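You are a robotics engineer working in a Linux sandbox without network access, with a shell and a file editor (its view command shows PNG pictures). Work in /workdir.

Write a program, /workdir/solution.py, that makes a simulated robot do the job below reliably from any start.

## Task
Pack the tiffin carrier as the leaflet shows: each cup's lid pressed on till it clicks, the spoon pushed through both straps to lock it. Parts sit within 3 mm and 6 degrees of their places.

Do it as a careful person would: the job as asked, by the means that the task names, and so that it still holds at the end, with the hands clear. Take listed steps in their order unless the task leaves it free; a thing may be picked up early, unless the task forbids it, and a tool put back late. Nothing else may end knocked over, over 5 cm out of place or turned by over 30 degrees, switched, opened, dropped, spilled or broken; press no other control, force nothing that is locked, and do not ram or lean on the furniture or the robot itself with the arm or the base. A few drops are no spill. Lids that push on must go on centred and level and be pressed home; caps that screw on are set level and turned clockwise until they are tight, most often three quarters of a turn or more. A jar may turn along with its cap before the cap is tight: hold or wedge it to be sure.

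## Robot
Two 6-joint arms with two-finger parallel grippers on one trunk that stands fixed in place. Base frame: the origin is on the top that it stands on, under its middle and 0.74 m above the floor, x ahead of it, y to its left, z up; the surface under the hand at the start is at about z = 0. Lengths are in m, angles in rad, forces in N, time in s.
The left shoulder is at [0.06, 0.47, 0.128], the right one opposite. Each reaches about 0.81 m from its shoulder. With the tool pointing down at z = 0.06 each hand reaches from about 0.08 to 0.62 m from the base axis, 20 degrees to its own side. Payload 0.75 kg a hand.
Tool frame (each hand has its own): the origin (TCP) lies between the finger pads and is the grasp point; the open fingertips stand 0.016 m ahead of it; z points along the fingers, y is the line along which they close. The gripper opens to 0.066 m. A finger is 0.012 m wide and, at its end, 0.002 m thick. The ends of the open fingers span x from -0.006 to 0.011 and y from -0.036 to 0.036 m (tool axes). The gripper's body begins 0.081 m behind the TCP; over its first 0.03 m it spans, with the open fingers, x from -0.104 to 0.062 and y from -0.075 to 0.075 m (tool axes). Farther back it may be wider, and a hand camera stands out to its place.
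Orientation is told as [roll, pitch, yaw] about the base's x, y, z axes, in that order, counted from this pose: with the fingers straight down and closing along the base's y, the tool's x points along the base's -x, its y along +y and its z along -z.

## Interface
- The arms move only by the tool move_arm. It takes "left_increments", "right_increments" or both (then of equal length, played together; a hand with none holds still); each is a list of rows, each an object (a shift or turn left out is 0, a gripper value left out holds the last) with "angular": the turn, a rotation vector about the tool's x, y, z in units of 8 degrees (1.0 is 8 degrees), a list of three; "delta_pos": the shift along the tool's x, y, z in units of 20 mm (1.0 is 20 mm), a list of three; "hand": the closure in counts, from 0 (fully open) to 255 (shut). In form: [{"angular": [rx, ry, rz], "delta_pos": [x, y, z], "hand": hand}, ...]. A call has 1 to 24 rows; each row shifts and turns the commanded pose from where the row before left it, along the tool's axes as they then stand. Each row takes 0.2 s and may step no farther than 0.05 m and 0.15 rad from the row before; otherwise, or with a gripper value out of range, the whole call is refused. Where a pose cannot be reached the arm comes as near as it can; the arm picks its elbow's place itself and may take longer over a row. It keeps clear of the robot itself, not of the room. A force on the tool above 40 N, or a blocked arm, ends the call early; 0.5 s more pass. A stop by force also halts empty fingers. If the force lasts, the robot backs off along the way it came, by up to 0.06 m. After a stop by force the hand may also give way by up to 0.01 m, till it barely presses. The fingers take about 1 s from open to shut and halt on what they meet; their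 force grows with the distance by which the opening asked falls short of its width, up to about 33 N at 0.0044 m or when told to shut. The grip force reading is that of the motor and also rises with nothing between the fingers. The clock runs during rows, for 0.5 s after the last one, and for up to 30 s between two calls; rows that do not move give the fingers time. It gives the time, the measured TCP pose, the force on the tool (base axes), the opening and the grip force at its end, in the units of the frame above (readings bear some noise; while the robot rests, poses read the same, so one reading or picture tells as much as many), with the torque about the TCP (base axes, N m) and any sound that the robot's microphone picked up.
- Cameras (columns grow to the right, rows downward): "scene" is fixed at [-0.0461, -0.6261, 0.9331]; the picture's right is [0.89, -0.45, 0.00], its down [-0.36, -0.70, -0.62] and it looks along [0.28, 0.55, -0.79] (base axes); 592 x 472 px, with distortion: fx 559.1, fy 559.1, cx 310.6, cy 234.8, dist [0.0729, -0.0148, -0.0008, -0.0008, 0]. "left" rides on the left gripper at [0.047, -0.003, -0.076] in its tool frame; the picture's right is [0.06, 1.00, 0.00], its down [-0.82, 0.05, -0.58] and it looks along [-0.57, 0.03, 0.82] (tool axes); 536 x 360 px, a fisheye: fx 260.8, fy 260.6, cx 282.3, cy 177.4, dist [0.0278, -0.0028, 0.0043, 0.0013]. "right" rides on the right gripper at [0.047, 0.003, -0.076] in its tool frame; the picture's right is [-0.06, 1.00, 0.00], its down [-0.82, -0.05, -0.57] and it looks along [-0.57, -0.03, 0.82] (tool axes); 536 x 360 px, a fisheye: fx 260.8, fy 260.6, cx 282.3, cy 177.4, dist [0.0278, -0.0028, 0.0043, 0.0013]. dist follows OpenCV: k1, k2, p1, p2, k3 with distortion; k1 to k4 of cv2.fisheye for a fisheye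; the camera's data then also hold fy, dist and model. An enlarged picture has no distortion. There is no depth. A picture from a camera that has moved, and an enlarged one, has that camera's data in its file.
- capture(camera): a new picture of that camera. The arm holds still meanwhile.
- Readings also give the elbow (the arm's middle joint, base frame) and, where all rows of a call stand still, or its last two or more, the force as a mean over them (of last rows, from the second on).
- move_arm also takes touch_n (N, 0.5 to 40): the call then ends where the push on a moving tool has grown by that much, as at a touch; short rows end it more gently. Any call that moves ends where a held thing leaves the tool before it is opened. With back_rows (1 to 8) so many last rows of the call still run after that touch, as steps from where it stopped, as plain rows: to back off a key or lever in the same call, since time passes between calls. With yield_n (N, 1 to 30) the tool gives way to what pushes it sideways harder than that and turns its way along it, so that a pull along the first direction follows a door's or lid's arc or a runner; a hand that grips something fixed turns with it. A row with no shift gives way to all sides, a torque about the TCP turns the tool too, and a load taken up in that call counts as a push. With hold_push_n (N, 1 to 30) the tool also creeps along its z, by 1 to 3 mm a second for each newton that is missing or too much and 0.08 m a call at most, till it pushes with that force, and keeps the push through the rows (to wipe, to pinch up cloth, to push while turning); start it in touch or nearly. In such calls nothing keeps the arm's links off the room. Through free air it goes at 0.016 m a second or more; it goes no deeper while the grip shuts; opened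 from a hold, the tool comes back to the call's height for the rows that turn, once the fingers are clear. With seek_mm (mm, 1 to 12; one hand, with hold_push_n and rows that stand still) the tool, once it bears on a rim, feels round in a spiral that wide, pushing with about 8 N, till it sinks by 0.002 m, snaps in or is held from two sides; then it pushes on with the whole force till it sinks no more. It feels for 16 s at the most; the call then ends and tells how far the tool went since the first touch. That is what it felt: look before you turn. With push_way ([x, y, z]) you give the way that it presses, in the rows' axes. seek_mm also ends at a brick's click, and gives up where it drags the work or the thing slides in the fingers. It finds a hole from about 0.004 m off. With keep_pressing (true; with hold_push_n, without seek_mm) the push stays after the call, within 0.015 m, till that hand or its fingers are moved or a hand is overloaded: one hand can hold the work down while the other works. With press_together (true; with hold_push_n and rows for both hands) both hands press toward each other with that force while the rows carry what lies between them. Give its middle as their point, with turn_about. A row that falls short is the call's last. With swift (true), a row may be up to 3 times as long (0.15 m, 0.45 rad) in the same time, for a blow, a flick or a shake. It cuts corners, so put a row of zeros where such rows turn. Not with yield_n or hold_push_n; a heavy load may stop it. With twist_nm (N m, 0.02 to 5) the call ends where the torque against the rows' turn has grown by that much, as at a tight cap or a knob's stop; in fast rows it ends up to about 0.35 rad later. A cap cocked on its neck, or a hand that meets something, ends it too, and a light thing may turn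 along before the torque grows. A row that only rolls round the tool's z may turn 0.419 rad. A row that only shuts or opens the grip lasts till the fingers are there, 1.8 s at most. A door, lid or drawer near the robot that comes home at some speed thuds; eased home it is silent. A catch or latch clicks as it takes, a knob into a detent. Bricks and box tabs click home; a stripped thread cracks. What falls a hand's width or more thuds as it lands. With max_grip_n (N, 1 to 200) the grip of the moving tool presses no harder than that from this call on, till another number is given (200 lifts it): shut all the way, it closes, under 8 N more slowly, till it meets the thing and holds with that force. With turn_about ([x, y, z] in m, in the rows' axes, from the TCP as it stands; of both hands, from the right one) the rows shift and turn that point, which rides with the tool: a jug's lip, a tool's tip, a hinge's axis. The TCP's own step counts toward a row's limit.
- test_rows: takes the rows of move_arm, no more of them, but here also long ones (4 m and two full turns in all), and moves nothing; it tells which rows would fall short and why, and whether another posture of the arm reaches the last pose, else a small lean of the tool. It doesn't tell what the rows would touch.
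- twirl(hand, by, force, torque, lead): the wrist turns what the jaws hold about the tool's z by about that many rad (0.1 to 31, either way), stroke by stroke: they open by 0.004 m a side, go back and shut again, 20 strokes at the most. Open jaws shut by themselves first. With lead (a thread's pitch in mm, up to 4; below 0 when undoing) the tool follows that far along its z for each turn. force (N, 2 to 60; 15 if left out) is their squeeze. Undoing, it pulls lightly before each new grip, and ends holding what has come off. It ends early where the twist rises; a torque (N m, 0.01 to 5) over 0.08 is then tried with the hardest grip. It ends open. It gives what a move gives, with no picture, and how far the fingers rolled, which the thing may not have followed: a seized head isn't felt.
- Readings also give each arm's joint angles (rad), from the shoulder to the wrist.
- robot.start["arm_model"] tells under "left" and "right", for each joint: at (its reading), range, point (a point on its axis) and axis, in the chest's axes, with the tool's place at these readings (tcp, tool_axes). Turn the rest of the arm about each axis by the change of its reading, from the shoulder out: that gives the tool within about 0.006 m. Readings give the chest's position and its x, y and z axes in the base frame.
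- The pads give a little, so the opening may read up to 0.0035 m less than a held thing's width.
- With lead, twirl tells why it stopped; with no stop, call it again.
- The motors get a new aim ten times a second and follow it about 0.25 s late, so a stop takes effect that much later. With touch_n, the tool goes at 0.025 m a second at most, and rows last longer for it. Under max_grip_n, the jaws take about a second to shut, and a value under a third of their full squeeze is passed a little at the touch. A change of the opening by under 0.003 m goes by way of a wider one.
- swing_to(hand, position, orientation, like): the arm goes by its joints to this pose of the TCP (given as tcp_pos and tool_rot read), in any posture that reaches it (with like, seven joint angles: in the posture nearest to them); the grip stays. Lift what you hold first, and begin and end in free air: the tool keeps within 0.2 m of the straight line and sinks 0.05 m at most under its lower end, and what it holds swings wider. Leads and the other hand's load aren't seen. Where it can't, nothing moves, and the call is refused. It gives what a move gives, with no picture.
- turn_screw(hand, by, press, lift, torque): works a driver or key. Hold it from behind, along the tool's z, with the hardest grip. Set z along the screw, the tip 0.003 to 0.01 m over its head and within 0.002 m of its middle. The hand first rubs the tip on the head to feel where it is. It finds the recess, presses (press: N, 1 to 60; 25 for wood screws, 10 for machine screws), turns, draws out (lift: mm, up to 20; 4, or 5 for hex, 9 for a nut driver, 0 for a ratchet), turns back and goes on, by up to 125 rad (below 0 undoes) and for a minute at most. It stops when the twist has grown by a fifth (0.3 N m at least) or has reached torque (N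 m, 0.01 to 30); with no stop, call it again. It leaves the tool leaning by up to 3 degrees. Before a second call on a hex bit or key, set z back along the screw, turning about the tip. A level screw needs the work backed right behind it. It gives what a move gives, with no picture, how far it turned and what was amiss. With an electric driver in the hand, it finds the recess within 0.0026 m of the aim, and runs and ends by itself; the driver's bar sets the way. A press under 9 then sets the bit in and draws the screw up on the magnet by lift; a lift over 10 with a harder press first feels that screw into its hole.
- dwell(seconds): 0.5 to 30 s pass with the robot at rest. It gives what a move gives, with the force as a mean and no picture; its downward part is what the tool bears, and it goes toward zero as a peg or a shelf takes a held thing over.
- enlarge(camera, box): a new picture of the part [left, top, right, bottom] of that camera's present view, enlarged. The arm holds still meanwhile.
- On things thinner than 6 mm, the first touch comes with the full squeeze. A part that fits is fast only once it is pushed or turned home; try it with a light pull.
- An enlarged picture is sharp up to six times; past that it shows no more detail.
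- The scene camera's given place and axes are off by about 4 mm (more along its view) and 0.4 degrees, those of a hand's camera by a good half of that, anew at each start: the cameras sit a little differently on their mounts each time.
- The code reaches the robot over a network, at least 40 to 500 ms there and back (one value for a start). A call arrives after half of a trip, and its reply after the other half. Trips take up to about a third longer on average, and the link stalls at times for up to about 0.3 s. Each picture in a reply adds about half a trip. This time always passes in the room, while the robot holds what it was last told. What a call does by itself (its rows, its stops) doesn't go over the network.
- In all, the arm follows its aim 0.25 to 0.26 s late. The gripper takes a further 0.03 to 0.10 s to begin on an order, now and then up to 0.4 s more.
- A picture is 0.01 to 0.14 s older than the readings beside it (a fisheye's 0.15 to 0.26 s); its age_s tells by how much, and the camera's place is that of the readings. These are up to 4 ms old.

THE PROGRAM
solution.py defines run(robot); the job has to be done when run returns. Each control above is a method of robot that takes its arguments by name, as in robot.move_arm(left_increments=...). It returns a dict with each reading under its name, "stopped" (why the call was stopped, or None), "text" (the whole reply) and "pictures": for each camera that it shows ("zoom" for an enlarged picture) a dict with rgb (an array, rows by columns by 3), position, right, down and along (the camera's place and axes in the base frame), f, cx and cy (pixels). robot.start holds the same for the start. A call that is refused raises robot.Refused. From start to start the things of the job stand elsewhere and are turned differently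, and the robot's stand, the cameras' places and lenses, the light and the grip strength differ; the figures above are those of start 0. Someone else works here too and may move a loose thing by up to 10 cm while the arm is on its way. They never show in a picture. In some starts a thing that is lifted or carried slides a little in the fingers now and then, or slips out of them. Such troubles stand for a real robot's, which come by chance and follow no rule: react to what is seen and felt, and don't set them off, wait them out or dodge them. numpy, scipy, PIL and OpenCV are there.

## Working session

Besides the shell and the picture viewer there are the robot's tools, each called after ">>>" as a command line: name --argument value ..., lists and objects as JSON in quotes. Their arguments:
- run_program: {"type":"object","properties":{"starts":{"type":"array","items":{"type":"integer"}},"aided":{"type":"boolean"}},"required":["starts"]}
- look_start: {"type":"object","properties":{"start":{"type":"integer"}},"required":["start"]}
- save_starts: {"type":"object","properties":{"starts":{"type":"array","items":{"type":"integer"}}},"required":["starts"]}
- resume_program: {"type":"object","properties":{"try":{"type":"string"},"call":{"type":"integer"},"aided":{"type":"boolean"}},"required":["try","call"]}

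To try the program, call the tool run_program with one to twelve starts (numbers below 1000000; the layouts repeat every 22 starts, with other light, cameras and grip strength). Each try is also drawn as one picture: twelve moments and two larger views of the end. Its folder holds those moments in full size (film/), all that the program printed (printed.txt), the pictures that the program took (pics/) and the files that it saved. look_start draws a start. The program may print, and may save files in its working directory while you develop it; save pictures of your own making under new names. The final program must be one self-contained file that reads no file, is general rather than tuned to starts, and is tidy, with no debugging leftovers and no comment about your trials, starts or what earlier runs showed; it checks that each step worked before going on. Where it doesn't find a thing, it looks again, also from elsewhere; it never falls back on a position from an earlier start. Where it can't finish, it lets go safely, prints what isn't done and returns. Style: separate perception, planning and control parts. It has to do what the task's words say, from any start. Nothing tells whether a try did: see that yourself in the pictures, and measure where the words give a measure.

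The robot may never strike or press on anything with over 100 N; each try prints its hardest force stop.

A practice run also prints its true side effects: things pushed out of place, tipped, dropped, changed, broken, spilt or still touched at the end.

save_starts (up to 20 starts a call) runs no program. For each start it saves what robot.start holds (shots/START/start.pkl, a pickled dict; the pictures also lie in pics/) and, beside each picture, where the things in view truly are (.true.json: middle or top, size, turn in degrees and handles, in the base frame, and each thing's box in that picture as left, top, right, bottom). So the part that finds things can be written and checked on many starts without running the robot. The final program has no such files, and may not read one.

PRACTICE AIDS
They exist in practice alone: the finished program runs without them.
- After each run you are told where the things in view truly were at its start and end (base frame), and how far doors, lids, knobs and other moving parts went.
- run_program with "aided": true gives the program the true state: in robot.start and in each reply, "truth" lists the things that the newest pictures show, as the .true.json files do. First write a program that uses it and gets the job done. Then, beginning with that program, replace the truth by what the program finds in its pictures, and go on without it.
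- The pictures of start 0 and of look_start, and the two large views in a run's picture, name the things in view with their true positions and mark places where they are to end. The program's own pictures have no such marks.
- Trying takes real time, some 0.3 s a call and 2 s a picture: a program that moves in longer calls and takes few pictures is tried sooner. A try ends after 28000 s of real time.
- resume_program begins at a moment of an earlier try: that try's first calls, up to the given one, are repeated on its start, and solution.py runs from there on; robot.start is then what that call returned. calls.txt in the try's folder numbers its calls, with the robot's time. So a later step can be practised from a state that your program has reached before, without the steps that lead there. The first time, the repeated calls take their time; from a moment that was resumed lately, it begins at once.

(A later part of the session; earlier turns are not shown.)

```bash
cd /workdir && ls -la . src tools exp && wc -l src/*.py tools/*.py && cat src/00_head.py src/10_shapes.py
```

```text
.:
total 112
drwxr-xr-x 11 agent agent  4096 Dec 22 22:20 .
drwxr-xr-x 22 root  root   4096 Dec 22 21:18 ..
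drwxr-xr-x  2 agent agent  4096 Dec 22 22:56 __pycache__
drwxr-xr-x  2 agent agent  4096 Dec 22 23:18 exp
drwxr-xr-x  2 agent agent  4096 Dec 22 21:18 pics
drwxr-xr-x 42 agent agent  4096 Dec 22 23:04 runs
drwxr-xr-x 41 agent agent  4096 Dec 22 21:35 shots
-rw-r--r--  1 agent agent 65183 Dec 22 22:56 solution.py
drwxr-xr-x  2 agent agent  4096 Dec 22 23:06 src
drwxr-xr-x  3 agent agent  4096 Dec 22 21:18 start0
drwxr-xr-x  2 agent agent  4096 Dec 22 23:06 tools
drwxr-xr-x  2 agent agent  4096 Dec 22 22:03 v

exp:
total 51424
drwxr-xr-x  2 agent agent     4096 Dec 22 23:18 .
drwxr-xr-x 11 agent agent     4096 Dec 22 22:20 ..
-rw-r--r--  1 agent agent      793 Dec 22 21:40 an1.py
-rw-r--r--  1 agent agent      552 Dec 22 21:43 an2.py
-rw-r--r--  1 agent agent      712 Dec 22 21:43 an3.py
-rw-r--r--  1 agent agent     1485 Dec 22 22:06 an4.py
-rw-r--r--  1 agent agent     1239 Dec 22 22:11 an5.py
-rw-r--r--  1 agent agent     1510 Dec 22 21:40 base.py
-rw-r--r--  1 agent agent     1242 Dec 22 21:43 cam.py
-rw-r--r--  1 agent agent     2956 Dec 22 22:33 e1.py
-rw-r--r--  1 agent agent      673 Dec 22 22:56 e2.py
-rw-r--r--  1 agent agent     2513 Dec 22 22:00 errm.py
-rw-r--r--  1 agent agent     3267 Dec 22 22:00 errm2.py
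-rw-r--r--  1 agent agent     1386 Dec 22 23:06 f1.py
-rw-r--r--  1 agent agent     1145 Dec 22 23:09 f2.py
-rw-r--r--  1 agent agent     1051 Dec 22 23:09 f3.py
-rw-r--r--  1 agent agent      648 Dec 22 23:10 f4.py
-rw-r--r--  1 agent agent     1772 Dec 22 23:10 f5.py
-rw-r--r--  1 agent agent     1896 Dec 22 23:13 f6.py
-rw-r--r--  1 agent agent     1054 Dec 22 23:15 f7.py
-rw-r--r--  1 agent agent      893 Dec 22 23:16 f8.py
-rw-r--r--  1 agent agent     1764 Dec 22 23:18 f9.py
-rw-r--r--  1 agent agent     2423 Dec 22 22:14 fing.py
-rw-r--r--  1 agent agent 48228104 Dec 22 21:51 geo.pkl
-rw-r--r--  1 agent agent     2770 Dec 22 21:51 geo.py
-rw-r--r--  1 agent agent     1288 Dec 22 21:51 geo1.py
-rw-r--r--  1 agent agent     1234 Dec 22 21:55 geo2.py
-rw-r--r--  1 agent agent      943 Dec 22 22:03 geo3.py
-rw-r--r--  1 agent agent     1013 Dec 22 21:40 kin.py
-rw-r--r--  1 agent agent  4229023 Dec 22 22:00 obs.pkl
-rw-r--r--  1 agent agent    76070 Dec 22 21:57 pnp.pkl
-rw-r--r--  1 agent agent     2979 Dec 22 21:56 pnp.py

src:
total 96
drwxr-xr-x  2 agent agent  4096 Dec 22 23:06 .
drwxr-xr-x 11 agent agent  4096 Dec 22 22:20 ..
-rw-r--r--  1 agent agent  3573 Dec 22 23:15 00_head.py
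-rw-r--r--  1 agent agent  9082 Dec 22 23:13 10_shapes.py
-rw-r--r--  1 agent agent  6909 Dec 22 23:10 20_robot.py
-rw-r--r--  1 agent agent 13765 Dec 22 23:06 30_vision.py
-rw-r--r--  1 agent agent 11092 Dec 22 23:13 40_world.py
-rw-r--r--  1 agent agent  9544 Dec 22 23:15 50_finder.py
-rw-r--r--  1 agent agent  9874 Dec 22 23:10 60_planning.py
-rw-r--r--  1 agent agent  6198 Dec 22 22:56 70_control.py
-rw-r--r--  1 agent agent  2502 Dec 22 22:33 80_job.py

tools:
total 40
drwxr-xr-x  2 agent agent 4096 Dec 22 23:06 .
drwxr-xr-x 11 agent agent 4096 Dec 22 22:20 ..
-rwxr-xr-x  1 agent agent  244 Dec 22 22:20 build.sh
-rw-r--r--  1 agent agent 3968 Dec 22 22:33 dev.py
-rw-r--r--  1 agent agent 1923 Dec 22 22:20 fake.py
-rw-r--r--  1 agent agent 1106 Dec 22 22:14 lib.py
-rw-r--r--  1 agent agent  844 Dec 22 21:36 mont.py
-rw-r--r--  1 agent agent 3367 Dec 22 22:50 replay.py
-rw-r--r--  1 agent agent  185 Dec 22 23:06 sub.py
-rw-r--r--  1 agent agent 1088 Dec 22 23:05 surveys.py
  127 src/00_head.py
  192 src/10_shapes.py
  155 src/20_robot.py
  263 src/30_vision.py
  242 src/40_world.py
  161 src/50_finder.py
  205 src/60_planning.py
  122 src/70_control.py
   54 src/80_job.py
   67 tools/dev.py
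   32 tools/fake.py
   17 tools/lib.py
   16 tools/mont.py
   63 tools/replay.py
    3 tools/sub.py
   17 tools/surveys.py
 1736 total
"""Packs a tiffin carrier: three tiers, six lidded cups, the cover and the locking spoon.

Models      shapes of the parts and of the robot, and the arms' kinematics
Perception  fits those shapes to the edges in pictures; one Kalman filter holds the
            poses of the parts and the calibration errors of the arms and cameras
Planning    grasps, set-down spots and collision-free paths
Control     follows joint paths while making up for the joints' friction
Job         the leaflet's steps, each of them checked before the next
"""
import itertools
from collections import namedtuple
from functools import lru_cache

import cv2
import numpy as np
from scipy.linalg import block_diag
from scipy.spatial import ConvexHull, cKDTree

MM = 1e-3
DEG = np.pi / 180
UP = np.array([0.0, 0.0, 1.0])
HANDS = ("left", "right")


class Setback(Exception):
    """A step did not work out this time."""


# ======================================================================================
# Models: poses
# ======================================================================================

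def rot_x(angle):
    c, s = np.cos(angle), np.sin(angle)
    return np.array([[1, 0, 0], [0, c, -s], [0, s, c]])


def rot_y(angle):
    c, s = np.cos(angle), np.sin(angle)
    return np.array([[c, 0, s], [0, 1, 0], [-s, 0, c]])


def rot_z(angle):
    c, s = np.cos(angle), np.sin(angle)
    return np.array([[c, -s, 0], [s, c, 0], [0, 0, 1]])


def rot_of(vector):
    return cv2.Rodrigues(np.asarray(vector, float))[0]


def vector_of(rot):
    sine = np.array([rot[2, 1] - rot[1, 2], rot[0, 2] - rot[2, 0], rot[1, 0] - rot[0, 1]]) / 2
    return sine if np.trace(rot) > 2.99999 else cv2.Rodrigues(rot)[0].ravel()


def pose(position=(0, 0, 0), rot=None):
    result = np.eye(4)
    result[:3, 3] = position
    if rot is not None:
        result[:3, :3] = rot
    return result


def inverse(t):
    return pose(-t[:3, 3] @ t[:3, :3], t[:3, :3].T)


def carry(t, points):
    return np.asarray(points) @ t[:3, :3].T + t[:3, 3]


def nudged(t, delta):
    """The pose shifted by delta[:3] and turned about its own origin by delta[3:]."""
    return pose(t[:3, 3] + delta[:3], rot_of(delta[3:]) @ t[:3, :3])


def difference(t, reference):
    """The delta that nudges the reference onto t."""
    return np.r_[t[:3, 3] - reference[:3, 3], vector_of(t[:3, :3] @ reference[:3, :3].T)]


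def raised(t, height):
    return pose(UP * height) @ t


def yaw_of(t):
    return np.arctan2(t[1, 0], t[0, 0])


def tilt_of(t):
    return np.arccos(np.clip(t[2, 2], -1, 1))


def levelled(t, height=None):
    """The pose turned upright by the shortest way, at the given height if there is one."""
    axis = np.cross(t[:3, 2], UP)
    rot = rot_of(axis / (norm(axis) + 1e-12) * tilt_of(t)) @ t[:3, :3]
    return pose([t[0, 3], t[1, 3], t[2, 3] if height is None else height], rot)


def lever(offset):
    """Maps a delta about one origin to the same motion about an origin at this offset."""
    result = np.eye(6)
    x, y, z = offset
    result[:3, 3:] = [[0, z, -y], [-z, 0, x], [y, -x, 0]]
    return result


def norm(vectors):
    return np.linalg.norm(vectors, axis=-1)


def unit(vectors):
    return vectors / (norm(vectors)[..., None] + 1e-12)


def wrapped(angle):
    return (angle + np.pi) % (2 * np.pi) - np.pi


def spread(across, height, tilt, turn):
    """Covariance of a delta from its standard deviations in mm and degrees."""
    return np.diag(np.square([across * MM, across * MM, height * MM,
                              tilt * DEG, tilt * DEG, turn * DEG]))


# ======================================================================================
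# Models: shapes (given in mm, kept in m)
#
# An edge sample is four vectors: its point, its tangent and the normals of the two
# faces that meet there.
# ======================================================================================

class Hull:
    """A convex solid. Only the edges of drawn solids are looked for in pictures."""

    def __init__(self, corners, drawn=True):
        corners = np.array(corners, float) * MM
        hull = ConvexHull(corners)
        self.drawn = drawn
        self.planes = np.unique(hull.equations.round(7), axis=0)
        normals = hull.equations[:, :3]
        self.ridges = np.array([
            [*corners[np.delete(hull.simplices[i], k)], normals[i], normals[j]]
            for i, neighbours in enumerate(hull.neighbors) for k, j in enumerate(neighbours)
            if j > i and normals[i] @ normals[j] < 0.9999])

    def distance(self, points):
        return (points @ self.planes[:, :3].T + self.planes[:, 3]).max(axis=1)

    def hides(self, eye, points, margin):
        outside = self.planes[:, :3] @ eye + self.planes[:, 3] - margin
        rate = (points - eye) @ self.planes[:, :3].T + 1e-15
        crossing = -outside / rate
        enter = np.where(rate < 0, crossing, 0).max(axis=1, initial=0)
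        leave = np.where(rate > 0, crossing, 1).min(axis=1, initial=1)
        return enter < leave

    def edges(self, step, eye=None):
        counts = np.maximum(1, norm(self.ridges[:, 1] - self.ridges[:, 0]) // step).astype(int)
        samples = np.repeat(self.ridges, counts, axis=0)
        share = np.concatenate([(np.arange(n) + 0.5) / n for n in counts])
        along = samples[:, 1] - samples[:, 0]
        samples[:, 0] += along * share[:, None]
        samples[:, 1] = unit(along)
        return samples


class Tube:
    """An upright ring or disc; its outside may taper to another radius at the foot."""

    def __init__(self, inner, outer, low, high, foot=None, drawn=True):
        self.inner, self.outer, self.low, self.high = np.array([inner, outer, low, high]) * MM
        self.foot = self.outer if foot is None else foot * MM
        self.drawn = drawn

    def radius_at(self, height):
        return np.interp(height, [self.low, self.high], [self.foot, self.outer])

    def distance(self, points):
        radius, height = np.hypot(points[:, 0], points[:, 1]), points[:, 2]
        across = radius - self.radius_at(height)
        if self.inner:
            across = np.maximum(across, self.inner - radius)
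        along = np.maximum(self.low - height, height - self.high)
        return np.where((across > 0) & (along > 0), np.hypot(across, along),
                        np.maximum(across, along))

    def hides(self, eye, points, margin):
        rays = points - eye + 1e-15
        ends = (np.array([[self.low - margin], [self.high + margin]]) - eye[2]) / rays[:, 2]
        enter, leave = np.clip(np.sort(ends, axis=0), 0, 1)
        nearest = np.clip(-rays[:, :2] @ eye[:2] / norm(rays[:, :2]) ** 2, enter, leave)
        spots = eye + rays * np.array([enter, nearest, leave])[..., None]
        radii = norm(spots[..., :2])
        meets = (enter < leave) & (radii < self.radius_at(spots[..., 2]) + margin).any(axis=0)
        return meets & (radii.max(axis=0) > self.inner - margin) if self.inner else meets

    def edges(self, step, eye=None):
        circles = [(self.outer, self.high, 1, 1), (self.foot, self.low, -1, 1)]
        if self.inner:
            circles.append((self.inner, self.high, 1, -1))
        samples = []
        for radius, height, facing, outward in circles:
            angles = np.linspace(0, 2 * np.pi, int(2 * np.pi * radius / step) + 4, endpoint=False)
            radial = np.c_[np.cos(angles), np.sin(angles), 0 * angles]
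            samples.append(np.stack([radial * radius + UP * height, np.cross(UP, radial),
                                     0 * radial + UP * facing, radial * outward], axis=1))
        if eye is not None and norm(eye[:2]) > self.outer:
            for side in (-1, 1):
                bearing = np.arctan2(eye[1], eye[0]) + side * np.arccos(self.outer / norm(eye[:2]))
                radial, tangent, _ = rot_z(bearing).T
                flank = unit(radial * (self.outer - self.foot) + UP * (self.high - self.low))
                samples += [[[radial * self.radius_at(z) + UP * z, flank,
                              unit(radial + tangent), unit(radial - tangent)]]
                            for z in np.arange(self.low + step, self.high - step, step)]
        return np.concatenate(samples)


class Shape:
    """A rigid union of solids."""

    def __init__(self, *solids):
        self.solids = solids
        self.skin = np.concatenate([solid.edges(4 * MM)[:, 0] for solid in solids])
        self.low, self.high = self.skin.min(axis=0) - 2 * MM, self.skin.max(axis=0) + 2 * MM
        self.centre = (self.low + self.high) / 2
        self.radius = norm(self.skin - self.centre).max() + 2 * MM

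    def gap_to(self, points, limit):
        """The least distance to these points, or the limit if that is less."""
        near = points[((points > self.low - limit) & (points < self.high + limit)).all(axis=1)]
        if not len(near):
            return limit
        return min(limit, *(solid.distance(near).min() for solid in self.solids))

    def hides(self, eye, points, margin):
        """Which points the shape, grown by the margin, hides from the eye."""
        hidden = np.zeros(len(points), bool)
        near = norm(np.cross(unit(points - eye), self.centre - eye)) < self.radius + margin
        if near.any():
            for solid in self.solids:
                if solid.distance(eye[None])[0] > margin + 2 * MM:
                    hidden[near] |= solid.hides(eye, points[near], margin)
        return hidden

    def outline(self, eye, step, creases, solids=None):
        """The edge samples that the eye sees; sharp edges inside the contour are optional."""
        samples = np.concatenate([s.edges(step, eye) for s in solids or self.solids if s.drawn])
        to_eye = unit(eye - samples[:, 0])
        facing = np.einsum("nij,nj->ni", samples[:, 2:], to_eye) > 0
        seen = facing[:, 0] != facing[:, 1]
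        if creases:
            seen |= facing.all(axis=1) & ((samples[:, 2] * samples[:, 3]).sum(axis=1) < 0.5)
        samples = samples[seen & (abs((samples[:, 1] * to_eye).sum(axis=1)) < 0.98)]
        return samples[~self.hides(eye, samples[:, 0], -0.3 * MM)]


def box(xs, ys, zs, drawn=True):
    return Hull(list(itertools.product(xs, ys, zs)), drawn)


def ring(radius):
    return [(radius * np.cos(a), radius * np.sin(a)) for a in np.arange(10) * np.pi / 5]


def lugs(zs):
    return [box((sx * 62, sx * 74), (sy * 12, sy * 15), zs) for sx in (-1, 1) for sy in (-1, 1)]


def strap(side):
    xs = (side * 66, side * 69)
    profile = [(11, 3), (11, 193.5), (4, 203.3)]
    return Hull([(x, sy * y, z) for x in xs for y, z in profile for sy in (-1, 1)])


def tier(*filling):
    return Shape(Tube(61.5, 63.9, 6.2, 62), Tube(0, 61.5, 0, 6, foot=58, drawn=False),
                 *lugs((40.5, 52.3)), *filling)


def cover():
    bar = Hull([(u, y, 46 + v) for u, v in ring(3.5) for y in (-35, 35)])
    legs = [Hull([(u, y + v, z) for u, v in ring(3.5) for z in (9, 40)]) for y in (-38.3, 38.3)]
    rails = [box((-50, 50), (side * 6.7, side * 9.2), (8, 10.7)) for side in (-1, 1)]
    return Shape(Tube(0, 64, 7.3, 9), Tube(0, 60, 0, 7.3, drawn=False), bar, *legs, *rails,
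                 *lugs((8, 19)))


def spoon():
    def blade(*stations):
        return Hull([(x, side * y, z) for x, y in stations for side in (-1, 1) for z in (-1.4, 1.4)])
    bowl = Hull([(96.5 + 23 * np.cos(a) * np.cos(b), 15.7 * np.sin(a) * np.cos(b), 3.2 * np.sin(b))
                 for a in np.arange(28) * np.pi / 14 for b in (-1.1, -0.4, 0, 0.4, 1.1)])
    return Shape(blade((-119.5, 2), (-110, 5), (41, 5)), blade((41, 8.3), (75, 5)), bowl)


CUP = Shape(Tube(24.8, 27.3, 2, 32, foot=24.4), Tube(0, 24.2, 0, 21.6, drawn=False))
ROD = Shape(Tube(0, 16, 0, 160), Tube(0, 45, 0, 32))
SPOON_REST = Shape(box((-95, 45), (-14, 14), (0, 4)), box((-93, -83), (-13.5, 13.5), (3, 11.5)),
                   box((31, 41), (-13.5, 13.5), (3, 11.5)))
SHAPES = {
    "frame": Shape(Tube(0, 68.8, 0, 5.2), Tube(61.5, 64.5, 5, 9.3), strap(1), strap(-1)),
    "rice tier": tier(Tube(0, 61.5, 3, 47, drawn=False)),
    "empty tier": tier(),
    "pickle cup": CUP,
    "chutney cup": CUP,
    "lid": Shape(Tube(0, 26.8, 4.8, 8.8), Tube(0, 24.5, 0, 5, drawn=False), Tube(0, 6.1, 8.5, 20.4)),
    "cover": cover(),
    "spoon": spoon(),
    "leaflet": Shape(Hull([(x + thick, y, z) for x, z in ((0, 0), (148, 260)) for y in (-208, 208)
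                           for thick in (0, 2)]), box((0, 189), (-208, 208), (0, 1))),
}
ROUND = ("pickle cup", "chutney cup", "lid")
KIT = {"frame": 1, "rice tier": 1, "empty tier": 2, "pickle cup": 3, "chutney cup": 3, "lid": 6,
       "cover": 1, "spoon": 1, "leaflet": 1}
```

```bash
cd /workdir && cat src/20_robot.py src/30_vision.py
```

```text
# ======================================================================================
# Models: the robot
#
# Joint vectors hold waist, shoulder, elbow, forearm roll, wrist pitch and wrist roll,
# with the right arm's signs for both arms.
# ======================================================================================

UPPER_ARM, UPPER_ARM_BEND, FOREARM, HAND_LENGTH = 0.3059, 0.1961, 0.3, 0.1998
JOINT_LOW = np.array([-3.05, -1.81, 0.035, -3.05, -1.83, -3.05])
JOINT_HIGH = np.array([3.05, 1.22, 3.10, 3.05, 2.19, 3.05])
TOOL_DOWN = np.diag([-1.0, 1.0, -1.0])
PAD, PAD_RADIUS = np.array([3.1, 0, 11]) * MM, 5 * MM
FULL_OPENING = 66 * MM


def finger(side):
    """A finger, in tool axes but with y counted from its pad."""
    def slab(*sections, drawn):
        return Hull([(x, side * y, z) for z, xs, ys in sections for x in xs for y in ys], drawn)
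    return Shape(slab((16, (-1.9, 8.1), (0, 1.7)), (-34, (-17.8, 18.8), (4, 21.1)), drawn=True),
                 slab((-31, (-20, 19), (4, 23)), (-47, (-25, 30), (5, 26)),
                      (-62, (-28, 30), (6, 26)), (-77, (-20, 22), (6, 26)), drawn=False))


FINGERS = {side: finger(side) for side in (-1, 1)}
PALM = Shape(box((-24, 27), (-76, 76), (-110, -76)), box((20, 62), (-13, 13), (-97, -71)),
             box((-116, -30), (-26, 26), (-142, -94)), box((-42, 30), (-32, 32), (-225, -85)))
UPPER_ARM_SHAPE = Shape(box((-22, 22), (-30, 30), (0, 320)), box((-22, 85), (-45, 45), (265, 330)))
FOREARM_SHAPE = Shape(box((-28, 28), (-40, 40), (-25, 325)))
ARM_BASE = Shape(Tube(0, 48, 0, 150), Tube(0, 70, 0, 80), Tube(0, 108, 0, 14),
                 box((-200, 0), (-50, 50), (0, 50)))
HEAD_POLE = Shape(Tube(0, 52, 0, 45), Tube(0, 42, 0, 90), box((-185, -75), (-70, 90), (560, 730)),
                  Hull([(x + u, v, z) for u, v in ring(20) for x, z in ((5, 90), (-158, 565))]))


def link_poses(joints):
    """Upper arm, forearm and tool, seen from the shoulder."""
    upper = rot_z(joints[0]) @ rot_y(joints[1])
    fore = upper @ rot_y(joints[2])
    tool = fore @ rot_z(joints[3]) @ rot_y(joints[4]) @ rot_z(joints[5])
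    elbow = upper @ rot_y(UPPER_ARM_BEND)[:, 2] * UPPER_ARM
    tcp = elbow + fore[:, 2] * FOREARM + tool[:, 2] * HAND_LENGTH
    return pose(rot=upper), pose(elbow, fore), pose(tcp, tool)


def joints_for(tool):
    """The elbow-up joints for a tool pose seen from the shoulder; stretched if too far."""
    wrist = tool[:3, 3] - tool[:3, 2] * HAND_LENGTH
    waist = np.arctan2(wrist[1], wrist[0])
    cosine = (wrist @ wrist - UPPER_ARM ** 2 - FOREARM ** 2) / (2 * UPPER_ARM * FOREARM)
    bend = np.arccos(np.clip(cosine, -1, 1))
    lean = (np.arctan2(norm(wrist[:2]), wrist[2])
            - np.arctan2(FOREARM * np.sin(bend), UPPER_ARM + FOREARM * np.cos(bend)))
    m = (rot_z(waist) @ rot_y(lean + bend)).T @ tool[:3, :3]
    return np.array([waist, lean - UPPER_ARM_BEND, bend + UPPER_ARM_BEND,
                     np.arctan2(m[1, 2], m[0, 2]), np.arccos(np.clip(m[2, 2], -1, 1)),
                     np.arctan2(m[2, 1], -m[2, 0])])


def joint_torques(joints, forces):
    """The torques from forces that act on the given links (0 to 2) at the given points."""
    upper, fore, tool = link_poses(joints)
    wrist = carry(fore, UP * FOREARM)
    axes = np.array([UP, upper[:3, 1], upper[:3, 1], fore[:3, 2],
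                     fore[:3, :3] @ rot_z(joints[3])[:, 1], tool[:3, 2]])
    origins = np.array([0 * UP, 0 * UP, fore[:3, 3], wrist, wrist, wrist])
    torques = np.zeros(6)
    for link, point, force in forces:
        count = (2, 3, 6)[link]
        arms = carry((upper, fore, tool)[link], point) - origins
        torques[:count] += (np.cross(arms, force) * axes).sum(axis=1)[:count]
    return torques


def gravity_torques(joints):
    return joint_torques(joints, [(0, [0.03, 0, 0.15], -7.8 * UP), (1, [0, 0, 0.15], -7.4 * UP),
                                  (2, [0, 0, -0.12], -7.4 * UP)])


class Limb:
    """An arm as the program knows it: its readings and the errors found in them.

    The errors are joint offsets, the joints' sag under gravity and the shoulder's delta.
    """

    DOUBT = np.diag(np.square([0.03] * 6 + [1e-6, 0.002, 0.003, 0.015, 0.015, 1e-6]
                              + [0.005] * 3 + [0.01] * 3))

    def __init__(self, name, start):
        self.name = name
        self.shoulder = pose(np.add(start["chest position"], start["arm_model"][name]["point"][1]))
        self.errors = np.zeros(len(self.DOUBT))
        self.read(start)

    def read(self, reply):
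        roll, pitch, yaw = reply[self.name + "_tool_rot"]
        rot = rot_z(yaw) @ rot_y(pitch) @ rot_x(roll) @ TOOL_DOWN
        self.read_pose(pose(reply[self.name + "_tcp_pos"], rot))
        self.opening = reply[self.name + "_grip_width"]

    def read_pose(self, tool):
        self.joints = joints_for(inverse(self.shoulder) @ tool)

    def reckoned(self, joints):
        """The tool pose that the robot itself reckons from these readings."""
        return self.shoulder @ link_poses(joints)[2]

    def slack(self, joints):
        return self.errors[:6] + self.errors[6:12] * cached_gravity(tuple(joints.round(2)))

    def links(self, joints=None):
        joints = self.joints if joints is None else joints
        shoulder = nudged(self.shoulder, self.errors[12:])
        return [shoulder @ link for link in link_poses(joints + self.slack(joints))]

    def pose(self, joints=None):
        """Where the tool truly is at these readings."""
        return self.links(joints)[2]

    def true_joints(self, tool):
        return joints_for(inverse(nudged(self.shoulder, self.errors[12:])) @ tool)

    def solve(self, tool):
        """The readings at which the tool truly has this pose, if it is within reach."""
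        true = self.true_joints(tool)
        return true - self.slack(true - self.slack(true))

    def shapes(self, joints=None, opening=None):
        """Upper arm, forearm, palm and the two fingers, with their poses."""
        upper, fore, tool = self.links(joints)
        half = (self.opening if opening is None else opening) / 2
        return [(UPPER_ARM_SHAPE, upper), (FOREARM_SHAPE, fore), (PALM, tool),
                *((shape, tool @ pose([0, side * half, 0])) for side, shape in FINGERS.items())]

    def base(self):
        return ARM_BASE, levelled(self.shoulder, 0)

    def correct(self, change):
        self.errors = self.errors + change

    def sensitivity(self):
        """How the delta of the tool's pose depends on the errors."""
        errors, reference, columns = self.errors, self.pose(), []
        for change in np.eye(len(errors)) * 1e-5:
            self.errors = errors + change
            columns.append(difference(self.pose(), reference) / 1e-5)
        self.errors = errors
        return np.array(columns).T


@lru_cache(maxsize=4096)
def cached_gravity(joints):
    return gravity_torques(np.array(joints))


# ======================================================================================
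# Perception: pictures and their edges
# ======================================================================================

def camera_pose(data):
    u, _, v = np.linalg.svd(np.array([data["right"], data["down"], data["along"]], float).T)
    return pose(data["position"], u @ v)


class Lens:
    """Maps between camera axes and pixels."""

    def __init__(self, data):
        self.focal = np.array([data["f"], data.get("fy", data["f"])])
        self.centre = np.array([data["cx"], data["cy"]]) - 0.5
        self.size = np.array(data["rgb"].shape[1::-1])
        self.model = data.get("model")
        self.dist = np.array(data.get("dist", np.zeros(5)), float)

    def project(self, points):
        k = self.dist
        if self.model == "fisheye":
            radius = norm(points[..., :2]) + 1e-12
            angle = np.arctan2(radius, points[..., 2])
            a2 = np.minimum(angle ** 2, 2.5)
            gain = angle * (1 + a2 * (k[0] + a2 * (k[1] + a2 * (k[2] + a2 * k[3])))) / radius
            return points[..., :2] * gain[..., None] * self.focal + self.centre
        flat = points[..., :2] / np.maximum(points[..., 2:], 1e-3)
        if self.model:
            r2 = np.minimum((flat ** 2).sum(axis=-1, keepdims=True), 1.0)
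            skew = k[[3, 2]]
            gain = 1 + r2 * (k[0] + r2 * (k[1] + r2 * k[4])) + 2 * (flat @ skew)[..., None]
            flat = flat * gain + r2 * skew
        return flat * self.focal + self.centre

    def rays(self, pixels):
        flat = ((np.asarray(pixels, float) - self.centre) / self.focal)[:, None]
        if self.model:
            undistort = cv2.fisheye.undistortPoints if self.model == "fisheye" else cv2.undistortPoints
            flat = undistort(flat, np.eye(3), self.dist)
        return np.c_[flat[:, 0], np.ones(len(flat))]

    def shows(self, pixels, border=4):
        inside = ((pixels > border) & (pixels < self.size - 1 - border)).all(axis=-1)
        if self.model == "fisheye":
            inside &= norm((pixels - self.centre) / self.focal) < 1.08
        return inside


def sample(image, pixels):
    """Bilinear values of an image at a list of pixels."""
    pixels = np.clip(pixels, 0, np.array(image.shape[1::-1]) - 1.001)
    (u, v), (a, b) = pixels.astype(int).T, (pixels % 1).T
    return ((image[v, u].T * (1 - a) + image[v, u + 1].T * a) * (1 - b)
            + (image[v + 1, u].T * (1 - a) + image[v + 1, u + 1].T * a) * b).T


class Picture:
    """A picture from the named camera, with its edge points, their normals and weights."""

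    def __init__(self, data, camera):
        self.camera, self.rgb = camera, data["rgb"]
        self.lens, self.read_pose = Lens(data), camera_pose(data)
        smooth = cv2.GaussianBlur(self.rgb.astype(np.float32), (0, 0), 0.9)
        gx, gy = cv2.Scharr(smooth, -1, 1, 0) / 32, cv2.Scharr(smooth, -1, 0, 1) / 32
        xx, xy, yy = ((a * b).sum(axis=2) for a, b in ((gx, gx), (gx, gy), (gy, gy)))
        slope = np.sqrt((xx + yy + np.hypot(xx - yy, 2 * xy)) / 2)
        grain = max(0.3, np.percentile(slope[slope > 0][::7], 35))
        rows, columns = np.nonzero(slope > 2 * grain)
        angles = np.arctan2(2 * xy[rows, columns], (xx - yy)[rows, columns]) / 2
        spots, normals = np.c_[columns, rows], np.c_[np.cos(angles), np.sin(angles)]
        here = slope[rows, columns]
        far_back, back, ahead, far_ahead = (sample(slope, spots + normals * d) for d in (-3, -1, 1, 3))
        weights = np.minimum(1, (here - np.minimum(far_back, far_ahead)) / (4 * grain))
        keep = (here > back) & (here >= ahead) & (weights > 0.35)
        offsets = (ahead - back)[keep] / (2 * (2 * here - ahead - back)[keep])
        self.normals, self.weights = normals[keep], weights[keep]
        self.spots = spots[keep] + self.normals * offsets[:, None]
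        self.tree = cKDTree(self.spots)


def mosaic(tiles):
    """One picture made of enlarged parts of the same view."""
    focal = min(tile["f"] for tile in tiles)
    lenses = [Lens(tile) for tile in tiles]
    low = np.min([-lens.centre / lens.focal for lens in lenses], axis=0) * focal
    high = np.max([(lens.size - lens.centre) / lens.focal for lens in lenses], axis=0) * focal
    size = tuple((high - low).astype(int).tolist())
    total, weight = 0, 1e-6
    for tile, lens in zip(tiles, lenses):
        scale = focal / tile["f"]
        warp = np.c_[np.eye(2) * scale, -low - lens.centre * scale]
        ramps = [np.clip(np.minimum(np.arange(n), np.arange(n)[::-1]) - 2, 0, 30) for n in lens.size]
        share = cv2.warpAffine(np.outer(ramps[1], ramps[0]).astype(np.float32), warp, size)[..., None]
        total = total + share * cv2.warpAffine(tile["rgb"], warp, size, flags=cv2.INTER_CUBIC)
        weight = weight + share
    return {**tiles[0], "rgb": (total / weight).round().astype(np.uint8),
            "f": focal, "cx": 0.5 - low[0], "cy": 0.5 - low[1]}


class EdgeMap:
    """A grid that tells how well an edge of each direction is borne out at each place."""

    BINS = 12

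    def __init__(self, spots, normals, weights, low, high, cell):
        self.low, self.cell = low, cell
        self.size = np.maximum(2, ((high - low) / cell).astype(int) + 2)
        inside = np.flatnonzero(((spots > low) & (spots < high)).all(axis=1))
        inside = inside[np.argsort(weights[inside])]
        u, v = ((spots[inside] - low) / cell + 0.5).astype(int).T
        grid = np.zeros((self.BINS, self.size[1], self.size[0]), np.float32)
        grid[self.bin_of(normals[inside]), v, u] = weights[inside]
        self.grid = np.maximum(grid, 0.7 * np.maximum(np.roll(grid, 1, 0), np.roll(grid, -1, 0)))
        for layer in self.grid:
            layer[:] = np.minimum(1, 2.1 * cv2.GaussianBlur(layer, (0, 0), 0.9))
            layer -= 0.7 * cv2.blur(layer, (13, 13))
            layer[[0, -1]] = layer[:, [0, -1]] = 0

    def bin_of(self, normals):
        turns = np.arctan2(normals[..., 1], normals[..., 0]) / np.pi
        return np.rint(turns * self.BINS).astype(int) % self.BINS

    def support(self, spots, normals):
        cells = np.clip(((spots - self.low) / self.cell + 0.5).astype(np.int32), 0, self.size - 1)
        return self.grid[self.bin_of(normals), cells[..., 1], cells[..., 0]]

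    def sweep(self, offsets, normals):
        """The mean support of a flat template, for its origin in every cell."""
        total = np.zeros(self.grid.shape[1:], np.float32)
        height, width = total.shape
        for (u, v), k in zip(np.rint(offsets / self.cell).astype(int), self.bin_of(normals)):
            if abs(u) < width and abs(v) < height:
                total[max(0, -v):height - max(0, v), max(0, -u):width - max(0, u)] += \
                    self.grid[k, max(0, v):height + min(0, v), max(0, u):width + min(0, u)]
        return total / len(offsets)


# ======================================================================================
# Perception: fitting outlines
# ======================================================================================

def unscreened(samples, picture, camera, screens):
    """The samples that the picture shows past the screens: shapes with their poses and margins."""
    samples = samples[picture.lens.shows(picture.lens.project(carry(inverse(camera), samples[:, 0])))]
    for screen, where, margin in screens:
        if len(samples):
            back = inverse(where)
            samples = samples[~screen.hides(carry(back, camera[:3, 3]), carry(back, samples[:, 0]), margin)]
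    return samples


def visible_outline(shape, place, picture, camera, screens):
    """The edge samples of a placed shape that the picture shows, and their share of its outline."""
    eye = carry(inverse(place), camera[:3, 3])
    pixel = max(norm(eye - shape.centre), 0.05) / picture.lens.focal[0]
    samples = shape.outline(eye, np.clip(4 * pixel, 2 * MM, 5 * MM), pixel < 0.65 * MM)
    samples = samples @ place[:3, :3].T
    samples[:, 0] += place[:3, 3]
    shown = unscreened(samples, picture, camera, screens)
    return shown, len(shown) / max(1, len(samples))


class Fit:
    """Finds the delta, about an origin, that lays edge samples onto a picture's edges.

    `quality` is the share of samples that met an edge. `rows @ delta = values` is what
    the picture says, scaled to unit noise.
    """

    def __init__(self, picture, camera, samples, origin, doubt):
        self.picture, self.view = picture, inverse(camera)
        self.samples, self.origin = samples, origin
        self.doubt = doubt + spread(0.05, 0.05, 0.02, 0.02)
        self.pixel = np.median(norm(samples[:, 0] - camera[:3, 3])) / picture.lens.focal[0]
        self.tolerance = np.hypot(0.6, 0.25 * MM / self.pixel)
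        self.delta = np.zeros(6)
        self.search()
        self.refine()

    def projection(self, delta):
        """Pixels, outward normals and the pixels' derivatives by the delta."""
        def project(points):
            return self.picture.lens.project(carry(self.view, points))
        rot = rot_of(delta[3:])
        arms = (self.samples[:, 0] - self.origin) @ rot.T
        points = self.origin + delta[:3] + arms
        pixels = project(points)
        by_shift = np.stack([project(points + e * 1e-6) - pixels for e in np.eye(3)], axis=2) / 1e-6
        tangents = np.einsum("nij,nj->ni", by_shift, self.samples[:, 1] @ rot.T)
        outward = np.einsum("nij,nj->ni", by_shift, self.samples[:, 2:].sum(axis=1) @ rot.T)
        normals = unit(tangents[:, ::-1] * [1, -1])
        normals *= np.where((normals * outward).sum(axis=1) < 0, -1, 1)[:, None]
        return pixels, normals, np.concatenate([by_shift, np.cross(arms[:, None], by_shift)], axis=2)

    def search(self):
        """Tries deltas drawn from the doubt, narrowing down on ever finer edge maps."""
        random = np.random.default_rng(0)
        root = np.linalg.cholesky(self.doubt)
        some = random.permutation(len(self.samples))[:220]
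        pixels, normals, slopes = (a[some] for a in self.projection(self.delta))
        across = np.einsum("ni,nij->nj", normals, slopes) @ root
        powers, axes = np.linalg.eigh(across.T @ across / len(across))
        reach = np.sqrt(np.maximum(powers, 1e-9))
        if reach[-1] < 0.7 * self.tolerance:
            return
        root = root @ axes
        low = np.maximum(pixels.min(axis=0) - 6 * reach[-1] - 12, -12)
        high = np.minimum(pixels.max(axis=0) + 6 * reach[-1] + 12, self.picture.lens.size + 12)
        finest = 1.5 * self.tolerance
        cell, best = max(finest, reach[-1] / 4), np.zeros(6)
        trials = np.r_[[best], 1.4 * random.normal(size=(1500, 6))]
        for _ in range(8):
            edges = EdgeMap(self.picture.spots, self.picture.normals, self.picture.weights, low, high, cell)
            for width in (1.0, 0.5):
                moved = pixels + ((trials - best) @ (slopes @ root).reshape(-1, 6).T).reshape(len(trials), -1, 2)
                scores = edges.support(moved, normals).mean(axis=1) - 0.004 * (trials ** 2).sum(axis=1)
                elite = trials[np.argsort(-scores)[:24]]
                steps = random.normal(size=(480, 6)) * np.minimum(0.6, width * cell / reach)
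                trials = np.r_[elite, np.repeat(elite, 20, axis=0) + steps]
            best = trials[0]
            self.delta = root @ best
            if cell <= finest:
                break
            cell = max(finest, cell / 1.7)
            pixels, normals, slopes = (a[some] for a in self.projection(self.delta))

    def offsets(self, pixels, normals, window):
        """The distance along each normal to the nearest edge of like direction, or inf."""
        picture = self.picture
        gaps, found = picture.tree.query(pixels, k=8, distance_upper_bound=window + 0.7)
        found = np.minimum(found, len(picture.spots) - 1)
        alike = abs(np.einsum("nkj,nj->nk", picture.normals[found], normals)) > 0.92
        costs = np.where(alike, gaps + 2 * self.tolerance * (1 - picture.weights[found]), np.inf)
        chosen = found[np.arange(len(found)), costs.argmin(axis=1)]
        along = ((picture.spots[chosen] - pixels) * normals).sum(axis=1)
        return np.where(np.isfinite(costs.min(axis=1)), along, np.inf), picture.weights[chosen]

    def refine(self):
        """Robust least squares, with the outline's apparent swelling as a seventh unknown."""
        prior = np.zeros((7, 7))
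        prior[:6, :6] = np.linalg.inv(self.doubt)
        prior[6, 6] = (0.5 * self.tolerance) ** -2
        state = np.r_[self.delta, 0]
        for window in np.array([4, 3, 3, 2.5, 2.5]) * self.tolerance:
            pixels, normals, slopes = self.projection(state[:6])
            offsets, strengths = self.offsets(pixels + normals * state[6], normals, window)
            met = np.isfinite(offsets)
            design = np.c_[np.einsum("ni,nij->nj", normals, slopes), np.ones(len(met))][met]
            weights = strengths[met] / (self.tolerance ** 2 + offsets[met] ** 2) / (1 + met.sum() / 80)
            information = design.T @ (design * weights[:, None])
            pull = design.T @ (weights * offsets[met]) + information @ state
            state = np.linalg.solve(information + prior, pull)
        self.delta = state[:6]
        self.hits = (abs(offsets) < 1.6 * self.tolerance) * np.minimum(1, 1.5 * strengths)
        self.quality = self.hits.mean()
        coupling = information[:6, 6] / (information[6, 6] + prior[6, 6])
        powers, axes = np.linalg.eigh(information[:6, :6] - np.outer(coupling, information[6, :6]))
        roots = np.sqrt(np.maximum(powers, 1e-3))
        self.rows = axes.T * roots[:, None]
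        self.values = axes.T @ (pull[:6] - coupling * pull[6]) / roots
```

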